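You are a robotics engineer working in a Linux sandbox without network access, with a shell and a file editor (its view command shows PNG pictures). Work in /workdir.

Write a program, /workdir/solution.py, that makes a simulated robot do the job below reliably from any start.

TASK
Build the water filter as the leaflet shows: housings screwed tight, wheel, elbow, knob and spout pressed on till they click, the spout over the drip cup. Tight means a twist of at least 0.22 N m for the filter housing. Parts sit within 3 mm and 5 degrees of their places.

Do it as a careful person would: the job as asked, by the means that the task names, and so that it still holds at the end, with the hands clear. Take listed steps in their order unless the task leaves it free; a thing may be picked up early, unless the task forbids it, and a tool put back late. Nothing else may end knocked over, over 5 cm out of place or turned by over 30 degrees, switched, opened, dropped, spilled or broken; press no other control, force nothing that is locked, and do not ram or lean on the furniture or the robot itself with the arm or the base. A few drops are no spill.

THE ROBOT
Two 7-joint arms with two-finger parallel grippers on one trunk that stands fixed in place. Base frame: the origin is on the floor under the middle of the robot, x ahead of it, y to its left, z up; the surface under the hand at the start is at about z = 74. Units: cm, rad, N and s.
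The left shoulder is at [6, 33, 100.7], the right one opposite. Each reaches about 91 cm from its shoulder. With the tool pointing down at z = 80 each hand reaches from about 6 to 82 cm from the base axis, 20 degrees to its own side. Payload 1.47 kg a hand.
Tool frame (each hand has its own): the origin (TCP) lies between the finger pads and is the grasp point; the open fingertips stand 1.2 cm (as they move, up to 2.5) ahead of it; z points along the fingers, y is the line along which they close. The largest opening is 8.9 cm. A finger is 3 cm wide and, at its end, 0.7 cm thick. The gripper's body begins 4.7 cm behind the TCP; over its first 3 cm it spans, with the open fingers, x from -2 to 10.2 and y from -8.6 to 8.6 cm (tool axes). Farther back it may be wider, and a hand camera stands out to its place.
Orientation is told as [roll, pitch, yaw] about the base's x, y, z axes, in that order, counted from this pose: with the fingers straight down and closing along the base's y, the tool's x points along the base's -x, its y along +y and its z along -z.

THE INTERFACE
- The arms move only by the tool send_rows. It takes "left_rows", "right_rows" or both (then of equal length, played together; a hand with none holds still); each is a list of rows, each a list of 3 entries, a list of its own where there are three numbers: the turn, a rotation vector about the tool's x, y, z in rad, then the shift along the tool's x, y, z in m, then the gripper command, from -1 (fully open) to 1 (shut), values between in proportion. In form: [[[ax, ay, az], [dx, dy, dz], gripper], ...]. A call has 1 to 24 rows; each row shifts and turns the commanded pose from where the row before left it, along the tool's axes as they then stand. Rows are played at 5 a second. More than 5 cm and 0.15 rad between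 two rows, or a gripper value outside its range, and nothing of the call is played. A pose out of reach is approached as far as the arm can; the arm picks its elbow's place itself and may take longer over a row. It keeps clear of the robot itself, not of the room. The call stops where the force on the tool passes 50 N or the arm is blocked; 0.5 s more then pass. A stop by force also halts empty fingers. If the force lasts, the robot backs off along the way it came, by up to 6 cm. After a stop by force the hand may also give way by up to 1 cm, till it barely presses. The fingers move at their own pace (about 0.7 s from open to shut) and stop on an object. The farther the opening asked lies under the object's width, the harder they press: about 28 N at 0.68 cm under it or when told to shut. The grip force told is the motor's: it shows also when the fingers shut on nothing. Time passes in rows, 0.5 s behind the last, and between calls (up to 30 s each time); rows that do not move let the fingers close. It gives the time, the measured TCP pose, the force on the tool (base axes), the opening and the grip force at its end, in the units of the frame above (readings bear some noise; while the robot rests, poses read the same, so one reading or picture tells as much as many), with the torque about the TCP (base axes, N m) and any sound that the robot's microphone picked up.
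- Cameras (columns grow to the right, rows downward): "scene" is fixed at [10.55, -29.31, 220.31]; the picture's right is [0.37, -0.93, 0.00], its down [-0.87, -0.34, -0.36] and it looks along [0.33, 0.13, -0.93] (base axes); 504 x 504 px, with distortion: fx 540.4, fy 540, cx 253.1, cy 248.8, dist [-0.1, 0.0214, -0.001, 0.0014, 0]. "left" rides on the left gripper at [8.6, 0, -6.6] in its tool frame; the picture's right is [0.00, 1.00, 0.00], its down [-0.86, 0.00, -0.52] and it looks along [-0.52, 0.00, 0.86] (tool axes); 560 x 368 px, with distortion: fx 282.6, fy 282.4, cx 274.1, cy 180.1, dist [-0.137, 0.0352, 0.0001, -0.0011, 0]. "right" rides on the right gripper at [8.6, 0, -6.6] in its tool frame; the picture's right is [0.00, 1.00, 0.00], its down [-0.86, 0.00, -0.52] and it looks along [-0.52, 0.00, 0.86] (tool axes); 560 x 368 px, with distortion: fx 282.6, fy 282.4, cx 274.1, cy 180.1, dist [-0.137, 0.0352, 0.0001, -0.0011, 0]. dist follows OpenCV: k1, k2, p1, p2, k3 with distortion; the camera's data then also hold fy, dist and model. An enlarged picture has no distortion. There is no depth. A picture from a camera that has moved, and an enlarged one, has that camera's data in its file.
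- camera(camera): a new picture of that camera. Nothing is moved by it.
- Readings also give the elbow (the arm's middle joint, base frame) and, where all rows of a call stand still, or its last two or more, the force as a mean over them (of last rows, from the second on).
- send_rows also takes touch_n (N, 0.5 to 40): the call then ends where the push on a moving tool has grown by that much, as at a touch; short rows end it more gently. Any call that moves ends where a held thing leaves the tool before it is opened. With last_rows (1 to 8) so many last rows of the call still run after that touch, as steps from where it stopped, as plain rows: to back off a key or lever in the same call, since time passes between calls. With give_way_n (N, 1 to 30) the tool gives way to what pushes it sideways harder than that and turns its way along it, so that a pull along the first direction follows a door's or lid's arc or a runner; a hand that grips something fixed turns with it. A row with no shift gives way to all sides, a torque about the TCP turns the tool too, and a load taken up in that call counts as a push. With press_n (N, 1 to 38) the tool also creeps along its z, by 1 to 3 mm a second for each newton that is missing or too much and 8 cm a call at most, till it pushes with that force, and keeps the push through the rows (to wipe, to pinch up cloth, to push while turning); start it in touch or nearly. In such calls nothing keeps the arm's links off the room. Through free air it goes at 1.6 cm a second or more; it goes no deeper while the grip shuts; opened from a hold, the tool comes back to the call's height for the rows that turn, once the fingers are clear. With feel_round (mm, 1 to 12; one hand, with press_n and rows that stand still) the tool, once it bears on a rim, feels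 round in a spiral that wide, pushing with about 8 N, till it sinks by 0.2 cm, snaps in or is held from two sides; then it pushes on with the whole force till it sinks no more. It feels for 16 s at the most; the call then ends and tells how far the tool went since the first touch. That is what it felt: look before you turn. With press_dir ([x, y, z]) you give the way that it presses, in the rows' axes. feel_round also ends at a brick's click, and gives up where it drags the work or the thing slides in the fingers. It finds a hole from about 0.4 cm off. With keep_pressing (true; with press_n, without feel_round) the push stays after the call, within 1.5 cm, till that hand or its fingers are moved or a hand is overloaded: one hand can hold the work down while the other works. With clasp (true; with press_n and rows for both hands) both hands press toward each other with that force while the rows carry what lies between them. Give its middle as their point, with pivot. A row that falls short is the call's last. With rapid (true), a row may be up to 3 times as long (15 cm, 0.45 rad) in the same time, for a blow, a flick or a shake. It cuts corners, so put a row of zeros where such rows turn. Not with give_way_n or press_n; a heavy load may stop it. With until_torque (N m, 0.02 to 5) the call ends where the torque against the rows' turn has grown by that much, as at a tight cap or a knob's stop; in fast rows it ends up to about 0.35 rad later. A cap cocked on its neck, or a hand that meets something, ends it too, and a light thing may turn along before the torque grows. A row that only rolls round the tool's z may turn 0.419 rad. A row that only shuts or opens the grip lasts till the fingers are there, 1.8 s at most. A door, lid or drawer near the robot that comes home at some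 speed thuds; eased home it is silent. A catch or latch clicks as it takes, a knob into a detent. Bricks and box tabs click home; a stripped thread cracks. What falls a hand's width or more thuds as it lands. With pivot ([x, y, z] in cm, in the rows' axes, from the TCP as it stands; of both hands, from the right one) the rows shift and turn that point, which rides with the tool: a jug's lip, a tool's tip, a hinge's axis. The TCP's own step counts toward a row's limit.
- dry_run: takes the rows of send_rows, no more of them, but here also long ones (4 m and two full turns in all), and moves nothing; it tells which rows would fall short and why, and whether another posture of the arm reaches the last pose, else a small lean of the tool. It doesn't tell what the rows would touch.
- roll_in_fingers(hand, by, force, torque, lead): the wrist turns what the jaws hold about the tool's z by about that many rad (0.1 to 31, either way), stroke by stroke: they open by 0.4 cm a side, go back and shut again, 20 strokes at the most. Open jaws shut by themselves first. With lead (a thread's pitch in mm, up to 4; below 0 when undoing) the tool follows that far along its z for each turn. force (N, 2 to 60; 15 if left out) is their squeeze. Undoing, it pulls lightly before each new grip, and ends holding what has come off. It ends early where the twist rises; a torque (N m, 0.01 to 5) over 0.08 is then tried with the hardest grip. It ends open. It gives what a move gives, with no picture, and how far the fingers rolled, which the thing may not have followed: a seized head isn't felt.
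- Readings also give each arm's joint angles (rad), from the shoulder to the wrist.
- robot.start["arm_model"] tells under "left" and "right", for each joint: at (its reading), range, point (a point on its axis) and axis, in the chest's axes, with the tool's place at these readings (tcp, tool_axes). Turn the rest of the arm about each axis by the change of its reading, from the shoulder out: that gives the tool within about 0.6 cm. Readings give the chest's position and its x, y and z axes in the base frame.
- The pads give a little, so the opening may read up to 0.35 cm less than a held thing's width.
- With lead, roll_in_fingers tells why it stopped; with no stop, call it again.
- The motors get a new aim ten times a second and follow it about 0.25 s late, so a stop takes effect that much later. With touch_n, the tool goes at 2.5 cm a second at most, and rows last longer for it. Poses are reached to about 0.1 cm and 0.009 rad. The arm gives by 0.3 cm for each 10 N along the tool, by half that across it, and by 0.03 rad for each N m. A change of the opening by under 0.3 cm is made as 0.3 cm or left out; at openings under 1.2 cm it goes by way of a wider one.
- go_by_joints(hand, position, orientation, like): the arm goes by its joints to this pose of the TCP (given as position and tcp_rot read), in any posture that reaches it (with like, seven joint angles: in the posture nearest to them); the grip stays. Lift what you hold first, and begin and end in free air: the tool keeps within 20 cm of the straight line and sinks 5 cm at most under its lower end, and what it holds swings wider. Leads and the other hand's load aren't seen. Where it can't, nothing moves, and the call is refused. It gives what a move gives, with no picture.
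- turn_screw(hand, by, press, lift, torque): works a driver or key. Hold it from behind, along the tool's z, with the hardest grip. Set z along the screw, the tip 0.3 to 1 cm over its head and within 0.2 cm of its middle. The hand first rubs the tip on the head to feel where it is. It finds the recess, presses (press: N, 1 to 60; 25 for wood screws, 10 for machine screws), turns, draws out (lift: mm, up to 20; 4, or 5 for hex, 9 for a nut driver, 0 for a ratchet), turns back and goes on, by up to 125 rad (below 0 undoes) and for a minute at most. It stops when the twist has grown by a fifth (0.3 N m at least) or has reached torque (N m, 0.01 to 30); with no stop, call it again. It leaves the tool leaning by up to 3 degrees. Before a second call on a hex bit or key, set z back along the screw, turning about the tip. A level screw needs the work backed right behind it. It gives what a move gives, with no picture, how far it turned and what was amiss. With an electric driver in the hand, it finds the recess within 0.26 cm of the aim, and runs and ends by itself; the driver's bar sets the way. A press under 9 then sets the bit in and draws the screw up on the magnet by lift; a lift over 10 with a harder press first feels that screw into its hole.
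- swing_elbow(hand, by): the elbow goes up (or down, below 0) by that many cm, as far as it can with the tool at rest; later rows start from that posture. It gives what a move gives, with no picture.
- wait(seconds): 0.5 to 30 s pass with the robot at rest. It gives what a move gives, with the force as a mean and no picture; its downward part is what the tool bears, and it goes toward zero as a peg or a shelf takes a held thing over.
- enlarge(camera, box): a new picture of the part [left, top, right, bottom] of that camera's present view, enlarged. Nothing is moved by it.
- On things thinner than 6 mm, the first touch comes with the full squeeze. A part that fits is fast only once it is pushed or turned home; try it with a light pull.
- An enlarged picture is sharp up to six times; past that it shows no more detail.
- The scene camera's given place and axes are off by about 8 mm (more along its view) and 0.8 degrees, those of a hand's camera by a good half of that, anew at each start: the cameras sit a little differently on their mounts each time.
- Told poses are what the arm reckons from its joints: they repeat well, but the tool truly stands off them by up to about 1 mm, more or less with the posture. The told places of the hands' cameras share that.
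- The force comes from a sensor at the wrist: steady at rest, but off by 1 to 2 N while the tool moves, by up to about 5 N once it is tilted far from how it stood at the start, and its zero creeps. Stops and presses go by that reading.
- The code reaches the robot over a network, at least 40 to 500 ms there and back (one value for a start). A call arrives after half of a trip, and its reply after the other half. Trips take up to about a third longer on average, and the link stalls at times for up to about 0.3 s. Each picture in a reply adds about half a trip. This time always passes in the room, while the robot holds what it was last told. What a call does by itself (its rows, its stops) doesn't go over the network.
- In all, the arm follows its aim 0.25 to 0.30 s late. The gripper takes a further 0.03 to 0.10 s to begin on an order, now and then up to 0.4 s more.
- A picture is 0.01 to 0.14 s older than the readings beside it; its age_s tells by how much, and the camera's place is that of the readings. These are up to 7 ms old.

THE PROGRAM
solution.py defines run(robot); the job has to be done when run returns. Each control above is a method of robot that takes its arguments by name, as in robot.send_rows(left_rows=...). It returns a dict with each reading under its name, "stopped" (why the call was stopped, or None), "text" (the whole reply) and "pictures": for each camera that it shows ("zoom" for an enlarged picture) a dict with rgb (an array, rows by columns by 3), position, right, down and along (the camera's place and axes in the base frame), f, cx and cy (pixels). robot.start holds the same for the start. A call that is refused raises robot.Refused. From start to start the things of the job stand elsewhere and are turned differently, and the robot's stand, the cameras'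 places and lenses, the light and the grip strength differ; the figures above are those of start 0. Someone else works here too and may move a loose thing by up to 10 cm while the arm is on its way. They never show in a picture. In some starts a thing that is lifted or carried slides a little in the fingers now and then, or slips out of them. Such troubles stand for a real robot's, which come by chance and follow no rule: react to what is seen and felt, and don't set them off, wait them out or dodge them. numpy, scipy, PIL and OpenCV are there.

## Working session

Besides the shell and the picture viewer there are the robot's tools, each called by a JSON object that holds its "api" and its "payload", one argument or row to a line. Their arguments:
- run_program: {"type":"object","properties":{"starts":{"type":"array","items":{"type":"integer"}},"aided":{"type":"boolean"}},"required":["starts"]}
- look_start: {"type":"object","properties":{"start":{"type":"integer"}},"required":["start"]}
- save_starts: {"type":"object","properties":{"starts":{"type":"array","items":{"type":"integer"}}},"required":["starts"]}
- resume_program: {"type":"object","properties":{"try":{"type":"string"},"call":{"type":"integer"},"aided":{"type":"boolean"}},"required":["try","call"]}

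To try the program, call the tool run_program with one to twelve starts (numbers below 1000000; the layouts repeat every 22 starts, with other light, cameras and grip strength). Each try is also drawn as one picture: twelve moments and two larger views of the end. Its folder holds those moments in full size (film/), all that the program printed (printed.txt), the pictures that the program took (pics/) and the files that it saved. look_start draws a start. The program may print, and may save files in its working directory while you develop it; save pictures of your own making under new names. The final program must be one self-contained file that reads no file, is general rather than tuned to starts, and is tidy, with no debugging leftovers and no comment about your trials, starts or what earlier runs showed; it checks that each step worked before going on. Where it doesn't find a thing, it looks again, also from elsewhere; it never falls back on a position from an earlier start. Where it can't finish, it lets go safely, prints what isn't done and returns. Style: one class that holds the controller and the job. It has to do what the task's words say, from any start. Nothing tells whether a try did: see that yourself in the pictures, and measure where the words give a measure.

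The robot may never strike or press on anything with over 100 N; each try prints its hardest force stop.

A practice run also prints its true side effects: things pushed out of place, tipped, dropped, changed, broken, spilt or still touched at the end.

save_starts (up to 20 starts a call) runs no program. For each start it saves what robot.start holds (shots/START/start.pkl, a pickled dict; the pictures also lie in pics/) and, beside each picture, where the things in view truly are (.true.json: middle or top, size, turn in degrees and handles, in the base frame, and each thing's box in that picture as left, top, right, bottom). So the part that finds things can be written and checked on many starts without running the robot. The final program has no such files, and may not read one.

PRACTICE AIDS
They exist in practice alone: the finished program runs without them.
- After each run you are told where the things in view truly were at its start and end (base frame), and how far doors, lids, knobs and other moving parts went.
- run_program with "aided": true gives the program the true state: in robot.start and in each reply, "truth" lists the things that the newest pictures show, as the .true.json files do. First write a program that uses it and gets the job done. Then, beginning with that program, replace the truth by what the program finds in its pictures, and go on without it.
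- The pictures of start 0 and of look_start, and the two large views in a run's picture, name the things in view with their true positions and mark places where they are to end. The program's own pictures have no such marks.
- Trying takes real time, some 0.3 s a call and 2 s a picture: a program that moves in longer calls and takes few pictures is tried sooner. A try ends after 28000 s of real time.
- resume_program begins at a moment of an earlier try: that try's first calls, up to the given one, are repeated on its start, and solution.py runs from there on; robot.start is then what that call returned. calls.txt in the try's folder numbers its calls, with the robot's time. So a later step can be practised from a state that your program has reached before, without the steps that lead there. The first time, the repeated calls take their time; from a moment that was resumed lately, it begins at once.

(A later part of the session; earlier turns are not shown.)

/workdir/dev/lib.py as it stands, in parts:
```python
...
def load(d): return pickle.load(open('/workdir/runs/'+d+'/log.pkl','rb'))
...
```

View /workdir/v/a.png

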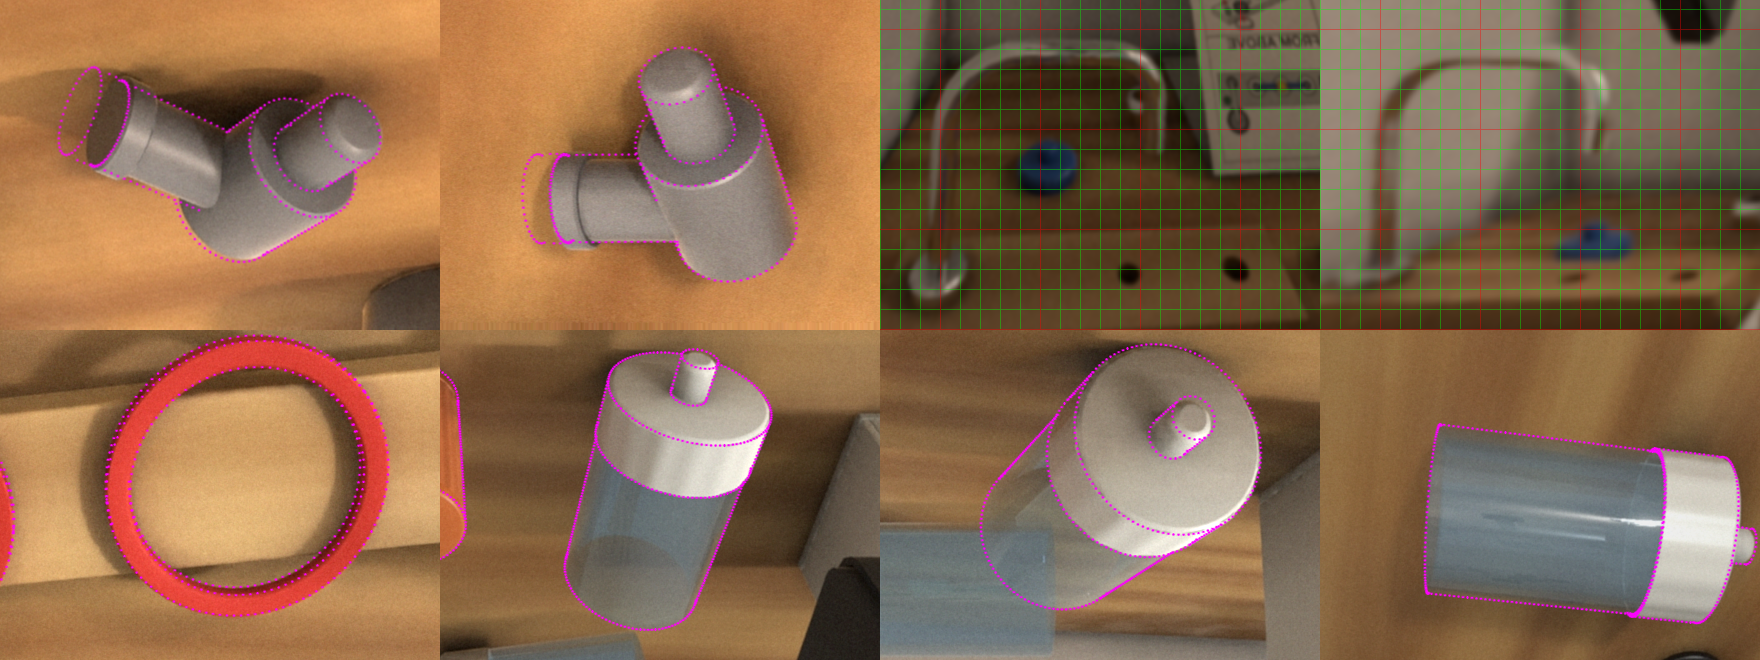

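```bash
cd /workdir; ls; ls src dev runs; cat src/a_geometry.py; cat src/c_vision.py
```

```text
dev
lst.py
mk0.sh
pics
runs
shots
solution.py
src
start0
v
dev:
base0.py
cal16r.pkl
cal16r2.pkl
cam.py
e1.py
e2.py
e3.py
e4.py
kin.py
lib.py
m1.py
m2.py
m2b.py
m3.py
m4.py
meas.py
mont.py
ov.py

runs:
002_start1
003_start0
004_start0
005_start0
005_start1
005_start2
005_start3
006_start0
006_start16
007_start16
008_start16

src:
a_geometry.py
c_vision.py
"""Builds the water filter kit as its leaflet shows, with two arms and their hand cameras.

Lengths are in cm, angles in rad, forces in N. A pose is a 4 x 4 matrix. A part's own frame has
its origin under the part and z along its axis.
"""
from types import SimpleNamespace

import cv2
import numpy as np
from scipy.spatial.transform import Rotation

X, Y, Z = np.eye(3)
TABLE = 74.0
HANDS = ("left", "right")
FINGERS_DOWN = np.diag([-1.0, 1.0, -1.0])


# ---------------------------------------------------------------- poses

def unit(v):
    return v / np.maximum(np.linalg.norm(v, axis=-1, keepdims=True), 1e-9)


def turn(vector):
    return cv2.Rodrigues(np.array(vector, float))[0]


def turn_vector(matrix):
    return Rotation.from_matrix(matrix).as_rotvec()


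def pose(place=(0, 0, 0), axes=np.eye(3)):
    result = np.eye(4)
    result[:3, :3], result[:3, 3] = axes, place
    return result


def yawed(place, yaw):
    return pose(place, turn(Z * yaw))


def inverse(frame):
    return pose(-frame[:3, 3] @ frame[:3, :3], frame[:3, :3].T)


def carry(frame, points):
    return np.asarray(points, float) @ frame[:3, :3].T + frame[:3, 3]


def shifted(frame, shift):
    return pose(shift) @ frame


def axes_along(z, y_hint=Y):
    """Right-handed axes with the given z, and y as near to the hint as it can be."""
    z = unit(np.array(z, float))
    x = np.cross(y_hint, z)
    x = unit(x if np.linalg.norm(x) > 1e-6 else np.cross(Z, z) + np.cross(X, z))
    return np.column_stack([x, np.cross(z, x), z])


def heading(vector):
    return np.arctan2(vector[1], vector[0])


def angle_between(a, b):
    return np.arccos(np.clip(unit(np.array(a, float)) @ unit(np.array(b, float)), -1, 1))


# ---------------------------------------------------------------- shapes

def tube(low, high, radius, bore=0.0, at=(0, 0, 0), along=Z):
    """A round solid, as its pose, half sizes, bore and roundness."""
    axes = axes_along(along)
    return (pose(np.array(at) + axes[:, 2] * (low + high) / 2, axes),
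            (radius, radius, (high - low) / 2), bore, True)


def box(low, high, frame=np.eye(4)):
    low, high = np.array(low, float), np.array(high, float)
    return frame @ pose((low + high) / 2), (high - low) / 2, 0.0, False


def shape_of(solids):
    """Packs solids into arrays, with samples along their rims and corners."""
    frames, half, bore, is_round = (np.array(column) for column in zip(*solids))
    return SimpleNamespace(solids=solids, frames=frames, half=half, bore=bore, is_round=is_round)


def creases(shape, spacing):
    """Points and tangents along a shape's rims and corners."""
    points, tangents = [], []
    for frame, half, bore, is_round in shape.solids:
        if is_round:
            for radius in (half[0], bore) if bore else (half[0],):
                a = np.linspace(0, 2 * np.pi, max(12, int(2 * np.pi * radius / spacing)), False)
                for z in (-half[2], half[2]):
                    points.append(carry(frame, np.c_[radius * np.cos(a), radius * np.sin(a), z + 0 * a]))
                    tangents.append(np.c_[-np.sin(a), np.cos(a), 0 * a] @ frame[:3, :3].T)
            continue
        for axis in range(3):
            steps = np.arange(0.3 - half[axis], half[axis] - 0.2, spacing * 2)
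            for signs in ((1, 1), (1, -1), (-1, 1), (-1, -1)):
                line = np.tile(np.insert(signs, axis, 0) * half, (len(steps), 1))
                line[:, axis] = steps
                points.append(carry(frame, line))
                tangents.append(np.tile(frame[:3, axis], (len(steps), 1)))
    return np.vstack(points), np.vstack(tangents)


def limbs(shape, eye, spacing):
    """Points and tangents along the lines where round solids turn away from the eye."""
    points, tangents = [np.empty((0, 3))], [np.empty((0, 3))]
    for frame, half, _, is_round in shape.solids:
        local = (eye - frame[:3, 3]) @ frame[:3, :3]
        distance = np.hypot(local[0], local[1])
        z = np.arange(0.12 - half[2], half[2] - 0.1, spacing)
        if is_round and distance > 1.2 * half[0]:
            for side in (-1, 1):
                a = heading(local) + side * np.arccos(half[0] / distance)
                points.append(carry(frame, np.c_[half[0] * np.cos(a) + 0 * z, half[0] * np.sin(a) + 0 * z, z]))
                tangents.append(np.tile(frame[:3, 2], (len(z), 1)))
    return np.vstack(points), np.vstack(tangents)


def hidden(shape, points, eye, grow=-0.03):
    """Which points the shape hides from the eye; all in the shape's frame."""
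    axes, middles = shape.frames[:, :3, :3], shape.frames[:, None, :3, 3]
    start = (points - middles) @ axes
    way = (eye - points) @ axes + 1e-12
    half = shape.half[:, None] + grow
    first, second = (-half - start) / way, (half - start) / way
    near = np.minimum(first, second).max(-1).clip(0)
    far = np.maximum(first, second).min(-1).clip(None, 1)
    a = (way[..., :2] ** 2).sum(-1)
    b = (way * start)[..., :2].sum(-1)
    c = (start[..., :2] ** 2).sum(-1)

    def within(radius):
        root = np.sqrt((b * b - a * (c - radius ** 2)).clip(0))
        return (-b - root) / a, (root - b) / a

    enter, leave = within(half[..., 0])
    is_round = shape.is_round[:, None]
    near, far = np.where(is_round, np.maximum(near, enter), near), np.where(is_round, np.minimum(far, leave), far)
    enter, leave = within(shape.bore[:, None] - grow)
    through_bore = (shape.bore[:, None] > 0) & (enter <= near) & (far <= leave)
    return ((near < far) & ~through_bore).any(0)


def distance_to(shape, points):
    """Signed distance from each point to the shape, with its bores taken as filled."""
    local = np.abs((points - shape.frames[:, None, :3, 3]) @ shape.frames[:, :3, :3])
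    beyond = local - shape.half[:, None]
    radial = np.hypot(local[..., 0], local[..., 1]) - shape.half[:, None, 0]
    beyond[shape.is_round, :, 0] = radial[shape.is_round]
    beyond[shape.is_round, :, 1] = -1e3
    return (np.linalg.norm(beyond.clip(0), axis=-1) + beyond.max(-1).clip(None, 0)).min(0)


def skin(shape, spacing):
    """Points spread over a shape's outside."""
    points = []
    for frame, half, bore, is_round in shape.solids:
        x, y, z = (np.linspace(-h, h, int(2 * h / spacing) + 2) for h in half)
        if is_round:
            radii = np.linspace(half[0], bore, int((half[0] - bore) / spacing) + 2)
            rings = [(half[0], level) for level in z] + [(r, level) for r in radii[1:] for level in z[[0, -1]]]
            for radius, level in rings:
                a = np.linspace(0, 2 * np.pi, int(2 * np.pi * radius / spacing) + 1, False)
                points.append(carry(frame, np.c_[radius * np.cos(a), radius * np.sin(a), level + 0 * a]))
        else:
            grid = np.stack(np.meshgrid(x, y, z), -1).reshape(-1, 3)
            points.append(carry(frame, grid[(np.abs(grid) > np.array(half) - 1e-6).any(1)]))
    return np.vstack(points)


def fingertip(gap):
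    """How far the fingertips stand ahead of the TCP; they swing on an arc."""
    return np.sqrt(5.5 ** 2 - (gap / 2 - 0.9) ** 2) - 3.0


def fingers(gap):
    """The solids of both fingers and their links, in the tool's frame."""
    tip, pad = fingertip(gap), gap / 2
    return [solid for side in (np.eye(4), yawed((0, 0, 0), np.pi)) for solid in (
        box((-1.55, pad, tip - 1.2), (1.55, pad + 0.7, tip), side),
        box((-1.55, pad, tip - 4.3), (1.55, pad + 1.3, tip - 1.2), side),
        box((-1.3, pad, tip - 5.2), (1.3, pad + 2.0, tip - 4.0), side),
        box((-1.3, pad, tip - 6.4), (1.3, pad + 3.6, tip - 5.2), side),
        box((-0.8, pad, tip - 9.5), (0.8, 5.8 + 0.33 * gap, tip - 6.4), side))]


HAND_BODY = [box((-2.4, -5.3, -8), (2.4, 5.3, -4.7)), box((-3.6, -5.3, -15), (3.6, 5.3, -8)),
             box((-5.7, -2.2, -12.2), (-3, 2.2, -8.2)), box((7.3, -1.5, -10.3), (11.2, 1.5, -6.5)),
             box((3, -0.6, -13), (8, 0.6, -9)), tube(-19, -15, 5.4)]


# ---------------------------------------------------------------- pictures

def view_of(picture, tool):
    """A picture with its told camera pose and its edge field."""
    axes = np.column_stack([picture["right"], picture["down"], picture["along"]])
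    told = pose(picture["position"], Rotation.from_matrix(axes).as_matrix())
    rgb = cv2.GaussianBlur(picture["rgb"].astype(np.float32), (0, 0), 1.0)
    logs = np.log(rgb + 25)
    gx, gy = (cv2.Sobel(logs, cv2.CV_32F, dx, 1 - dx, scale=1 / 8) for dx in (1, 0))
    xx, xy, yy = ((a * b).mean(2) for a, b in ((gx, gx), (gx, gy), (gy, gy)))
    floor = np.float32(2.5 * np.median(xx + yy) + 1e-5)
    edges = np.dstack([xx - yy, 2 * xy, xx + yy]) / floor
    return SimpleNamespace(rgb=rgb, edges=edges, told=told, camera=told, tool=tool, blockers=[],
                           size=np.array(rgb.shape[1::-1]), dist=np.array(picture.get("dist", np.zeros(5))),
                           focal=np.array([picture["f"], picture.get("fy", picture["f"])]),
                           middle=np.array([picture["cx"], picture["cy"]]))


def pixels_of(view, points, camera=None):
    """Where points show in a view; those that it cannot show are put far outside it."""
    local = carry(inverse(view.camera if camera is None else camera), points)
    x, y = np.moveaxis(local[..., :2] / local[..., 2:].clip(1e-3), -1, 0).clip(-50, 50)
    r2 = x * x + y * y
    k1, k2, p1, p2, _ = view.dist
    gain = 1 + r2 * (k1 + k2 * r2)
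    bent = np.stack([x * gain + 2 * p1 * x * y + p2 * (r2 + 2 * x * x),
                     y * gain + 2 * p2 * x * y + p1 * (r2 + 2 * y * y)], -1)
    return np.where((r2 < 2.5)[..., None], bent * view.focal + view.middle, -1e4)


def in_frame(view, pixels, margin=2):
    return ((pixels >= margin) & (pixels < view.size - margin)).all(-1)


def sample(image, pixels):
    grid = pixels.astype(np.float32)
    return cv2.remap(image, grid if grid.ndim == 3 else grid[None], None, cv2.INTER_LINEAR)


def unblocked(view, points):
    """Which points neither the hand nor a known thing hides in this view."""
    free = np.ones(len(points), bool)
    for shape, frame, grow in view.blockers:
        back = inverse(frame)
        free &= ~hidden(shape, carry(back, points), carry(back, view.camera[:3, 3]), grow)
    return free


def visible_edges(view, shape, frame, spacing):
    """The shape's edges that this view should show: points, pixels and picture normals."""
    eye = carry(inverse(frame), view.camera[:3, 3])
    cache = shape.__dict__.setdefault("creases", {})
    if spacing not in cache:
        cache[spacing] = creases(shape, spacing)
    points, tangents = (np.vstack(pair) for pair in zip(cache[spacing], limbs(shape, eye, spacing)))
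    shown = ~hidden(shape, points, eye)
    points, tangents = carry(frame, points[shown]), tangents[shown] @ frame[:3, :3].T
    pixels = pixels_of(view, points)
    ahead = pixels_of(view, points + 0.01 * tangents) - pixels
    shown = in_frame(view, pixels) & unblocked(view, points)
    return points[shown], pixels[shown], unit(ahead[shown])[:, ::-1] * [1, -1]


def edge_strength(view, pixels, normals):
    """Contrast across the normals, and all contrast, in units of the picture's grain."""
    field = sample(view.edges, pixels)
    nx, ny = normals[:, :1], normals[:, 1:]
    return field[..., 0] * (nx * nx - ny * ny) + field[..., 1] * 2 * nx * ny, field[..., 2]


def edge_agreement(view, pixels, normals):
    across, total = edge_strength(view, pixels, normals)
    return across / (total + 3)


def nudged(frame, twist, pivot):
    """The frame after a shift twist[:3] and a turn twist[3:] about the pivot."""
    return pose(pivot + twist[:3], turn(twist[3:])) @ pose(-pivot) @ frame


def fit_edges(views, shape, frame, freedoms, reach, spacing=0.25, mount=None):
    """Moves a pose till the shape's edges lie on those in the views.

    freedoms are twists about the shape's middle, each as long as the pose may be off that way;
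    reach is how far edges are sought. With mount, the cameras' place on the hand is fitted too.
    Returns the pose and the share of edge points that found an edge.
    """
    freedoms = np.reshape(freedoms, (-1, 6))
    own = len(freedoms)
    play = np.diag([0.4] * 3 + [0.008] * 3)[:0 if mount is None else 6]
    start, pivot = frame, carry(frame, shape.frames[:, :3, 3].mean(0))
    values, share = np.zeros(own + len(play)), 0.0
    for width in reach * np.array([1, 0.5, 0.25, 0.12]):
        rows, offsets, strengths, scales = [], [], [], []
        for view in views:
            points, pixels, normals = visible_edges(view, shape, frame, spacing)
            if len(points) < 5:
                continue
            scale = view.focal[0] / np.linalg.norm(points - view.camera[:3, 3], axis=1).mean()
            moved = [pixels_of(view, carry(nudged(np.eye(4), 1e-3 * twist, pivot), points)) for twist in freedoms]
            moved += [pixels_of(view, points, view.camera @ pose(1e-3 * t[:3], turn(1e-3 * t[3:]))) for t in play]
            rows.append(np.stack([((m - pixels) * normals).sum(1) for m in moved], 1) * 1e3 / scale)
            steps = np.linspace(-1, 1, 41) * max(2.5 * width * scale, 4)
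            across = edge_strength(view, pixels[:, None] + steps[:, None] * normals[:, None], normals)[0]
            before, peak, after = across[:, :-2], across[:, 1:-1], across[:, 2:]
            fine = 0.5 * (before - after) / np.minimum(before - 2 * peak + after, -1e-6)
            offsets.append((steps[1:-1] + fine.clip(-1, 1) * (steps[1] - steps[0])) / scale)
            strengths.append(np.where((peak > before) & (peak >= after), peak.clip(0) / (peak.clip(0) + 8), 0))
            scales.append(np.full((len(points), 1), max(width, 0.7 / scale, 0.03)))
        if not rows:
            return start, 0.0
        rows, offsets, strengths, scales = (np.vstack(v) for v in (rows, offsets, strengths, scales))
        change = np.zeros_like(values)
        for _ in range(6):
            weights = strengths * np.exp(-0.5 * ((offsets - (rows @ change)[:, None]) / scales) ** 2)
            found = weights.max(1)
            goal = (weights ** 2 * offsets).sum(1) / ((weights ** 2).sum(1) + 1e-9)
            trust = found / (found + 0.25) / scales[:, 0] ** 2 * spacing / 2
            change = np.linalg.solve(rows.T @ (rows * trust[:, None]) + np.eye(len(values)),
                                     rows.T @ (goal * trust) - values)
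        values += change
        share = found.mean()
        frame = nudged(start, values[:own] @ freedoms, pivot)
        if mount is not None:
            error = values[own:] @ play
            mount.error = pose(error[:3], turn(error[3:]))
            for view in views:
                view.camera = view.told @ mount.error
    return frame, share


def freedoms_of(shifts=(), turns=()):
    return [np.r_[s, 0, 0, 0] for s in shifts] + [np.r_[0, 0, 0, t] for t in turns]
```

```bash
cd /workdir; cat dev/kin.py; cat dev/base0.py; cat dev/lib.py; cat mk0.sh; cat dev/e2.py; cat dev/mont.py
```

```text
import numpy as np
from scipy.spatial.transform import Rotation as Rot
DOWN=np.diag([-1.,1,-1])
def rot(v): return Rot.from_rotvec(v).as_matrix()
def rz(a): return rot([0,0,a])
def ry(a): return rot([0,a,0])
def rx(a): return rot([a,0,0])
def skew(a): return np.array([[0,-a[2],a[1]],[a[2],0,-a[0]],[-a[1],a[0],0]])
class Arm:
    def __init__(s,start,h):
        m=start['arm_model'][h]; C=np.array(start['chest axes']).T; c=np.array(start['chest position'])
        s.q0=np.array(m['at']); s.rng=np.array(m['range'])
        s.P=np.array(m['point'])@C.T+c; s.A=np.array(m['axis'])@C.T; s.A/=np.linalg.norm(s.A,axis=1)[:,None]
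        s.tcp=C@np.array(m['tcp'])+c; s.R=C@np.array(m['tool_axes']).T
        s.K=[skew(a) for a in s.A]
    def fk(s,q):
        R=np.eye(3);t=np.zeros(3);P=[];A=[];F=[]
        for i in range(7):
            P.append(R@s.P[i]+t);A.append(R@s.A[i])
            d=q[i]-s.q0[i];K=s.K[i];Ri=np.eye(3)+np.sin(d)*K+(1-np.cos(d))*K@K
            t=t+R@(s.P[i]-Ri@s.P[i]);R=R@Ri;F.append((R,t))
        return R@s.tcp+t,R@s.R,np.array(P),np.array(A),F
    def ik(s,p,R,q,pref=None,it=100):
        q=np.array(q,float)
        for _ in range(it):
            pp,RR,P,A,_f=s.fk(q)
            e=np.r_[(p-pp)/30,Rot.from_matrix(R@RR.T).as_rotvec()]
            J=np.r_[np.cross(A,pp-P).T/30,A.T]
            Ji=J.T@np.linalg.inv(J@J.T+1e-4*np.eye(6))
            dq=Ji@e
            if pref is not None:
                g=np.zeros(7);g[2]=pref-q[2]
                dq+=(np.eye(7)-Ji@J)@g*1.0
            dq*=min(1,.3/max(1e-9,abs(dq).max()))
            q=np.clip(q+dq,s.rng[:,0]+.02,s.rng[:,1]-.02)
            if abs(dq).max()<1e-4:break
        return q,np.linalg.norm(e)
import time,os,pickle
class Ex:
    def __init__(s,robot):
        s.robot=robot;s.r=robot.start;s.g={'left':-1,'right':-1};s.log=[]
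        s.arm={h:Arm(robot.start if 'arm_model' in robot.start else pickle.load(open('/workdir/shots/0/start.pkl','rb')),h) for h in('left','right')}
    def call(s,name,**k):
        t=time.time();r=getattr(s.robot,name)(**k);s.dt=time.time()-t
        if 'left_position' in r:s.r=r
        return r
    def pose(s,h): return np.array(s.r[h+'_position'],float), Rot.from_euler('xyz',s.r[h+'_tcp_rot']).as_matrix()@DOWN
    def q(s,h): return np.array(s.r[h+'_joint angles'])
    def show(s,h,tag=''):
        r=s.r
        print(tag,'t',r['t'],'dt %.1f'%s.dt,r[h+'_position'],r[h+'_tcp_rot'],'q',r[h+'_joint angles'],'elb',r[h+'_elbow'],'F',r[h+'_wrist_force'],'M',r[h+'_moment'],'gap',r[h+'_finger_gap'],r[h+'_grip_force'],'|',r['stopped'],[l for l in r['text'].split('\n') if ':' not in l or l.startswith(('sound','heard'))])
    def move(s,h,p=None,R=None,g=None,step=4.5,extra=0,**k):
        p0,Ra=s.pose(h); p=p0 if p is None else np.array(p,float); R=Ra if R is None else R
        if g is not None:s.g[h]=g
        rv=Rot.from_matrix(Ra.T@R).as_rotvec()
        n=int(max(np.ceil(np.linalg.norm(p-p0)/step),np.ceil(np.linalg.norm(rv)/.14),1))
        rows=[];Rc=Ra
        for i in range(n):
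            rows.append([list(rv/n),list(Rc.T@(p-p0)/n/100),s.g[h]]); Rc=Rc@rot(rv/n)
        rows+=[[[0,0,0],[0,0,0],s.g[h]]]*extra
        for i in range(0,len(rows),24):
            r=s.call('send_rows',**{h+'_rows':rows[i:i+24]},**k)
            if r['stopped']:break
        s.show(h,'move')
    def jump(s,h,p,R,pref=0.,q=None):
        best=None
        for j7 in (None,-2,0,2):
            q0=s.q(h).copy()
            if j7 is not None:q0[6]=j7
            qq,e=s.arm[h].ik(np.array(p,float),R,q0,pref)
            if e<.01 and(best is None or abs(qq-s.q(h)).sum()<abs(best-s.q(h)).sum()):best=qq
        if best is None: print('no ik',p);return False
        print('like',best.round(3))
        try:s.call('go_by_joints',hand=h,position=list(map(float,p)),orientation=list(Rot.from_matrix(R@DOWN.T).as_euler('xyz')),like=list(best))
        except s.robot.Refused as e: print('refused',e);return False
        s.show(h,'jump');return True
    def pic(s,c,box=None,tag=''):
        r=s.call('camera',camera=c) if box is None else s.call('enlarge',camera=c,box=[float(b) for b in box])
        p=r['pictures'][c if box is None else 'zoom']
        s.log.append(dict(cam=c,pic=p,tag=tag,box=box,pose=s.pose(c) if c!='scene' else None,r={k:v for k,v in s.r.items() if k not in('pictures','text')},truth=r.get('truth')))
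        return p
    def zoom_at(s,c,full,P,size,tag=''):
        d=np.array(P)-full['position'];z=d@full['along'];x,y=d@full['right']/z,d@full['down']/z
        k=full['dist'];r2=x*x+y*y;m=1+k[0]*r2+k[1]*r2*r2
        u,v=full['cx']+full['f']*x*m,full['cy']+full['fy']*y*m
        H,W=full['rgb'].shape[:2];hh=min(size/2/z*full['f'],H/2);hw=hh*W/H
        u=np.clip(u,hw,W-hw);v=np.clip(v,hh,H-hh)
        return s.pic(c,[u-hw,v-hh,u+hw,v+hh],tag)
    def view(s,h,P,dist,yaw,pitch,pref=0.,aim=(0,-.25)):
        """camera looks at P; pitch is the tool's lean"""
        R=rz(yaw)@ry(pitch)@DOWN
        d=R@np.array([-.52,0,.86])+aim[1]*(R@np.array([-.86,0,-.52]));d/=np.linalg.norm(d)
        p=np.array(P)-d*dist-R@np.array([8.6,0,-6.6])
        return s.jump(h,p,R,pref)
    def save(s): pickle.dump(s.log,open('log.pkl','wb'))
import glob,pickle,sys
for f in sorted(glob.glob('/workdir/src/[a-d]_*.py')): exec(compile(open(f).read(),f,'exec'))
from mont import mont
np.set_printoptions(precision=3,suppress=True,linewidth=150)
def load(d): return pickle.load(open('/workdir/runs/'+d+'/log.pkl','rb'))
def mkview(e):
    tool=pose(*e['pose']);v=view_of(e['pic'],tool);v.blockers=[(shape_of(fingers(e['r'][e['cam']+'_finger_gap'])),tool,.5)];v.raw=e['pic']['rgb'];v.tag=e['tag'];return v
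def draw(v,items,sp=.12,s=1,crop=None):
    im=cv2.resize(v.raw if hasattr(v,'raw') else v.rgb.astype(np.uint8),None,fx=s,fy=s,interpolation=cv2.INTER_CUBIC)
    im=np.clip(im*min(2.2,235/max(30,np.percentile(im,99.5))),0,255).astype(np.uint8);allp=[]
    for sh,T in items:
        p=visible_edges(v,sh,T,sp)[1];allp.append(p)
        for u in (p+.5)*s-.5: cv2.circle(im,tuple(int(round(a*16)) for a in u),10,(255,0,255),-1,cv2.LINE_AA,4)
    if crop:
        p=np.vstack(allp)
        if len(p):
            c=((p.min(0)+p.max(0))/2+.5)*s;im=cv2.getRectSubPix(im,crop,tuple(map(float,c)))
        else: im=im[:crop[1],:crop[0]]
    return im
def tri(vs,uv):
    A=np.zeros((3,3));b=np.zeros(3)
    for v,u in zip(vs,uv):
        K=np.array([[v.focal[0],0,v.middle[0]],[0,v.focal[1],v.middle[1]],[0,0,1]])
        n=cv2.undistortPoints(np.array(u,float).reshape(1,1,2),K,v.dist).ravel();d=unit(v.camera[:3,:3]@np.r_[n,1]);M=np.eye(3)-np.outer(d,d);A+=M;b+=M@v.camera[:3,3]
    return np.linalg.solve(A,b)
def onz(v,u,z):
    K=np.array([[v.focal[0],0,v.middle[0]],[0,v.focal[1],v.middle[1]],[0,0,1]])
    n=cv2.undistortPoints(np.array(u,float).reshape(-1,1,2),K,v.dist).reshape(-1,2);d=np.c_[n,np.ones(len(n))]@v.camera[:3,:3].T;c=v.camera[:3,3];return c+d*(z-c[2])/d[:,2:]
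cat dev/kin.py dev/base0.py $1 > solution.py
def run(robot):
    s=Ex(robot)
    import sys;sys.stdout=open('out.txt','w')
    def look(h,c,t,yaw,pref=0.):
        c=np.array(c,float);a=np.array(t,float)-c;a/=np.linalg.norm(a)
        r=rz(yaw)@np.array([0,1.,0]);r-=a*(r@a);r/=np.linalg.norm(r);d=np.cross(a,r)
        Cw=np.c_[r,d,a];Ct=np.array([[0,1,0],[-.857,0,-.516],[-.516,0,.857]]).T
        R=Cw@Ct.T
        R=Rot.from_matrix(R).as_matrix()
        if s.jump(h,c-R@np.array([8.6,0,-6.6]),R,pref): return s.pic(h)
    s.jump('left',[28,36,108],DOWN,0.)
    look('right',[40,-22,116],[54,-24,74],0,.3)
    look('right',[62,-30,112],[82,-30,74],0,.3)
    look('right',[45,-5,116],[60,-5,74],0,0)
    s.jump('right',[30,-28,108],DOWN,0.3)
    s.pic('scene')
    look('left',[40,22,116],[54,24,74],0,0)
    look('left',[62,28,112],[82,28,74],0,0)
    look('left',[45,5,116],[60,5,74],0,0)
    s.save();sys.stdout.flush()
import sys,pickle,numpy as np,cv2
def mont(ims,cols,out,gain=True,scale=1,labels=None):
    H=max(i.shape[0] for i in ims);W=max(i.shape[1] for i in ims)
    rows=(len(ims)+cols-1)//cols;M=np.zeros((rows*H,cols*W,3),np.uint8)
    for k,i in enumerate(ims):
        if gain: i=np.clip(i*min(2.2,235/max(30,np.percentile(i,99.5))),0,255).astype(np.uint8)
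        i=np.ascontiguousarray(i)
        if labels: cv2.putText(i,str(labels[k]),(3,14),0,.5,(255,255,0),1)
        M[k//cols*H:k//cols*H+i.shape[0],k%cols*W:k%cols*W+i.shape[1]]=i
    if scale!=1:M=cv2.resize(M,None,fx=scale,fy=scale,interpolation=cv2.INTER_AREA if scale<1 else cv2.INTER_CUBIC)
    cv2.imwrite(out,M[...,::-1])
if __name__=='__main__':
    L=pickle.load(open(sys.argv[1]+'/log.pkl','rb'))
    idx=eval(sys.argv[2]) if len(sys.argv)>2 else [i for i in range(len(L)) if L[i]['cam']!='scene']
    mont([L[i]['pic']['rgb'] for i in idx],int(sys.argv[3]) if len(sys.argv)>3 else 3,sys.argv[4] if len(sys.argv)>4 else '/workdir/v/a.png',labels=[f"{i} {L[i]['tag']}" for i in idx])
```

View /workdir/start0/pics/000_scene.png

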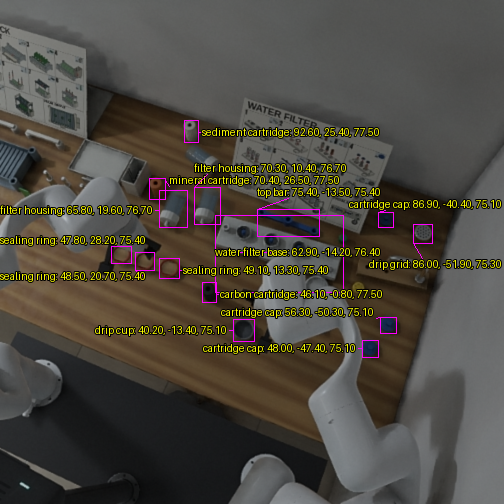

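```bash
cd /workdir; python dev/mont.py runs/006_start0 "[0,1,2,3,4,5]" 2 v/a.png; python - <<'E'
import pickle
L=pickle.load(open('/workdir/runs/006_start0/log.pkl','rb'));print([(i,e['cam']) for i,e in enumerate(L)])
E
ls v; cat shots/0/pics/*scene*.true.json | head -c 2500
```

```text
[(0, 'right'), (1, 'right'), (2, 'scene'), (3, 'left'), (4, 'left')]
a.png
b.png
c.png
o0.png
o1.png
{"time_s": 0.0, "things": [{"name": "water filter base", "centre": [62.9, -14.2, 76.4], "size": [36.0, 16.6, 4.8], "yaw": -86.0, "tilt": 0, "foot_top_z": [74.0, 78.8], "box": [215, 215, 343, 292]}, {"name": "sealing ring", "centre": [47.8, 28.2, 75.4], "size": [5.5, 5.5, 0.5], "yaw": 95.0, "tilt": 0, "foot_top_z": [75.2, 75.7], "box": [111, 246, 131, 263]}, {"name": "sediment cartridge", "centre": [92.6, 25.4, 77.5], "size": [3.5, 3.5, 7.0], "yaw": 107.0, "tilt": 0, "foot_top_z": [74.0, 81.0], "box": [184, 120, 198, 142]}, {"name": "cartridge cap", "centre": [86.9, -40.4, 75.1], "size": [4.3, 4.3, 2.2], "yaw": -107.0, "tilt": 0, "foot_top_z": [74.0, 76.2], "box": [378, 212, 393, 227]}, {"name": "sealing ring", "centre": [48.5, 20.7, 75.4], "size": [5.5, 5.5, 0.5], "yaw": 95.0, "tilt": 0, "foot_top_z": [75.2, 75.7], "box": [135, 252, 154, 270]}, {"name": "carbon cartridge", "centre": [46.1, -0.8, 77.5], "size": [3.5, 3.5, 7.0], "yaw": 16.0, "tilt": 0, "foot_top_z": [74.0, 81.0], "box": [202, 282, 216, 302]}, {"name": "cartridge cap", "centre": [48.0, -47.4, 75.1], "size": [4.3, 4.3, 2.2], "yaw": -41.0, "tilt": 0, "foot_top_z": [74.0, 76.2], "box": [362, 340, 378, 357]}, {"name": "sealing ring", "centre": [49.1, 13.3, 75.4], "size": [5.5, 5.5, 0.5], "yaw": 95.0, "tilt": 0, "foot_top_z": [75.2, 75.7], "box": [159, 258, 179, 278]}, {"name": "mineral cartridge", "centre": [70.4, 26.5, 77.5],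 "size": [3.5, 3.5, 7.0], "yaw": 25.0, "tilt": 0, "foot_top_z": [74.0, 81.0], "box": [149, 178, 165, 199]}, {"name": "cartridge cap", "centre": [56.3, -50.3, 75.1], "size": [4.3, 4.3, 2.2], "yaw": -76.0, "tilt": 0, "foot_top_z": [74.0, 76.2], "box": [380, 317, 396, 333]}, {"name": "top bar", "centre": [75.4, -13.5, 75.4], "size": [19.1, 2.5, 2.8], "yaw": -90.0, "tilt": 0, "foot_top_z": [74.0, 76.8], "box": [257, 209, 319, 236]}, {"name": "spout collar", "centre": [47.6, -25.9, 75.0], "size": [3.5, 3.5, 2.0], "yaw": -167.0, "tilt": 0, "foot_top_z": [74.0, 75.9]}, {"name": "drip cup", "centre": [40.2, -13.4, 75.1], "size": [5.8, 5.8, 2.2], "yaw": 115.0, "tilt": 0, "foot_top_z": [74.0, 76.2], "box": [233, 319, 254, 341]}, {"name": "drip grid", "centre": [86.0, -51.9, 75.3], "size": [5.1, 5.1, 2.6], "yaw": 15.0, "tilt": 0, "foot_top_z": [74.0, 76.6], "box": [413, 224, 432, 243]}, {"name": "filter housing", "centre": [65.8, 19.6, 76.7], "size": [5.4, 5.4, 10.8], "yaw": 3.0, "tilt": 90, "foot_top_z": [73.9, 79.4], "box": [159, 190, 187, 227]}, {"name": "filter housing", "centre": Traceback (most recent call last):
  File "/workdir/dev/mont.py", line 15, in <module>
    mont([L[i]['pic']['rgb'] for i in idx],int(sys.argv[3]) if len(sys.argv)>3 else 3,sys.argv[4] if len(sys.argv)>4 else '/workdir/v/a.png',labels=[f"{i} {L[i]['tag']}" for i in idx])
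          ~^^^
IndexError: list index out of range
```

```bash
cd /workdir; python dev/mont.py runs/006_start0 "[0,1,3,4]" 2 v/a.png; python - <<'E'
import pickle
for d in ('007_start16','008_start16'):
    L=pickle.load(open('/workdir/runs/%s/log.pkl'%d,'rb'));print([(i,e['cam'],e['tag']) for i,e in enumerate(L)])
E
cat dev/meas.py; cat lst.py
```

```text
[(0, 'right', 'full'), (1, 'right', 'c2'), (2, 'right', 'c3'), (3, 'right', 'sock'), (4, 'right', 'stem'), (5, 'right', 'holder'), (6, 'right', 'inlet'), (7, 'right', 'full'), (8, 'right', 'c2'), (9, 'right', 'c3'), (10, 'right', 'sock'), (11, 'right', 'stem'), (12, 'right', 'holder'), (13, 'right', 'inlet'), (14, 'right', 'full'), (15, 'right', 'c2'), (16, 'right', 'c3'), (17, 'right', 'sock'), (18, 'right', 'stem'), (19, 'right', 'holder'), (20, 'right', 'inlet'), (21, 'right', 'full'), (22, 'right', 'c2'), (23, 'right', 'c3'), (24, 'right', 'sock'), (25, 'right', 'stem'), (26, 'right', 'holder'), (27, 'right', 'inlet'), (28, 'right', 'full'), (29, 'right', 'elbow'), (30, 'right', 'wheel'), (31, 'right', 'knob'), (32, 'right', 'grid'), (33, 'right', 'cap'), (34, 'right', 'cup'), (35, 'right', 'full'), (36, 'right', 'elbow'), (37, 'right', 'wheel'), (38, 'right', 'knob'), (39, 'right', 'grid'), (40, 'right', 'cap'), (41, 'right', 'cup'), (42, 'right', 'full'), (43, 'right', 'spout'), (44, 'right', 'spout'), (45, 'right', 'collar')]
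[(0, 'left', 'full'), (1, 'left', 'ring'), (2, 'left', 'sed'), (3, 'left', 'min'), (4, 'left', 'hous'), (5, 'left', 'full'), (6, 'left', 'ring'), (7, 'left', 'sed'), (8, 'left', 'min'), (9, 'left', 'hous'), (10, 'left', 'full'), (11, 'left', 'hous'), (12, 'left', 'full'), (13, 'left', 'hous'), (14, 'left', 'full'), (15, 'left', 'hand'), (16, 'left', 'hand'), (17, 'left', 'hand'), (18, 'left', 'hand'), (19, 'left', 'hand'), (20, 'left', 'hand'), (21, 'left', 'hand'), (22, 'left', 'hand'), (23, 'left', 'hand'), (24, 'left', 'hand'), (25, 'left', 'hand'), (26, 'left', 'hand'), (27, 'left', 'hand'), (28, 'left', 'hand'), (29, 'left', 'hand'), (30, 'left', 'hand'), (31, 'left', 'hand'), (32, 'left', 'hand'), (33, 'scene', '')]
from lib import *
def measure(views,build,P,free,sig=.3,cal=None,reach=.25,sp=.12,rounds=(1,.6,.4,.25,.15,.12)):
    """build(P)->(shape,T). numeric shape fit"""
    P=dict(P);P0=dict(P);err=np.zeros(6);play=np.array([.5]*3+[.01]*3)
    if cal is not None: err=cal.copy()
    def setcam(e):
        if cal is not None:
            for v in views:v.camera=v.told@pose(e[:3],turn(e[3:]))
    for w in reach*np.array(rounds):
        setcam(err);sh,T=build(P);alt=[build({**P,k:P[k]+1e-3}) for k in free]
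        A=[];O=[];S=[];W=[]
        for v in views:
            pts,pix,n=visible_edges(v,sh,T,sp)
            if len(pts)<5:continue
            # attach each point to its solid
            loc=carry(inverse(T),pts);best=np.full(len(loc),9.);idx=np.zeros(len(loc),int)
            for i,(f,h,b,r) in enumerate(sh.solids):
                l=carry(inverse(f),loc);h=np.array(h)
                if r:
                    rad=np.hypot(l[:,0],l[:,1]);d=np.minimum(abs(rad-h[0]),abs(rad-b) if b else 9)+(abs(l[:,2])-h[2]).clip(0)
                else: d=np.sort(abs(abs(l)-h),1)[:,1]+(abs(l)-h).clip(0).sum(1)
                m=d<best-1e-6;best[m]=d[m];idx[m]=i
            sc=v.focal[0]/np.linalg.norm(pts-v.camera[:3,3],axis=1).mean();cols=[]
            for s2,T2 in alt:
                q=np.zeros_like(loc)
                for i,((f,h,b,r),(f2,h2,b2,_)) in enumerate(zip(sh.solids,s2.solids)):
                    m=idx==i;l=carry(inverse(f),loc[m]);k=np.tile(np.array(h2)/np.array(h),(len(l),1))
                    if r and b:k[abs(np.hypot(l[:,0],l[:,1])-b)<1e-3,:2]=b2/b
                    q[m]=carry(f2,l*k)
                cols.append(((pixels_of(v,carry(T2,q))-pix)*n).sum(1)*1e3/sc)
            if cal is not None:
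                for t in np.eye(6): cols.append(((pixels_of(v,pts,v.camera@pose(1e-4*t[:3],turn(1e-4*t[3:])))-pix)*n).sum(1)*1e4/sc)
            A.append(np.stack(cols,1));st=np.linspace(-1,1,41)*max(2.5*w*sc,4)
            ac=edge_strength(v,pix[:,None]+st[:,None]*n[:,None],n)[0];b_,p_,a_=ac[:,:-2],ac[:,1:-1],ac[:,2:]
            O.append((st[1:-1]+(0.5*(b_-a_)/np.minimum(b_-2*p_+a_,-1e-6)).clip(-1,1)*(st[1]-st[0]))/sc);S.append(np.where((p_>b_)&(p_>=a_),p_.clip(0)/(p_.clip(0)+8),0));W.append(np.full((len(pts),1),max(w,.7/sc)))
        A,O,S,W=map(np.vstack,(A,O,S,W));cur=np.array([P[k]-P0[k] for k in free]);pr=np.array([sig]*len(free))
        if cal is not None:cur=np.r_[cur,err];pr=np.r_[pr,play]
        d=np.zeros(len(cur))
        for _ in range(6):
            w_=S*np.exp(-.5*((O-(A@d)[:,None])/W)**2);f=w_.max(1);g=(w_**2*O).sum(1)/((w_**2).sum(1)+1e-9);t=f/(f+.25)/W[:,0]**2*sp/2
            d=np.linalg.solve(A.T@(A*t[:,None])+np.diag(1/pr**2),A.T@(g*t)-cur/pr**2)
        for k,x in zip(free,d):P[k]+=x
        if cal is not None:err+=d[len(free):]
    setcam(err)
    print({k:round(float(P[k]),3) for k in free},'share %.2f'%f.mean(),err if cal is not None else '')
    return P,err
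import json,glob,collections
d=collections.defaultdict(list)
for s in range(20):
    seen={}
    for c in ['scene','left','right']:
        for t in json.load(open(f'shots/{s}/pics/000_{c}.true.json'))['things']:
            seen[(t['name'],tuple(t['centre']))]=t
    print(s,len(seen))
    for k,t in seen.items(): d[t['name']].append((s,t))
for n,l in d.items():
    print(n,len(l))
    for s,t in l: print('   ',s,{k:v for k,v in t.items() if k not in('name','box')})
```

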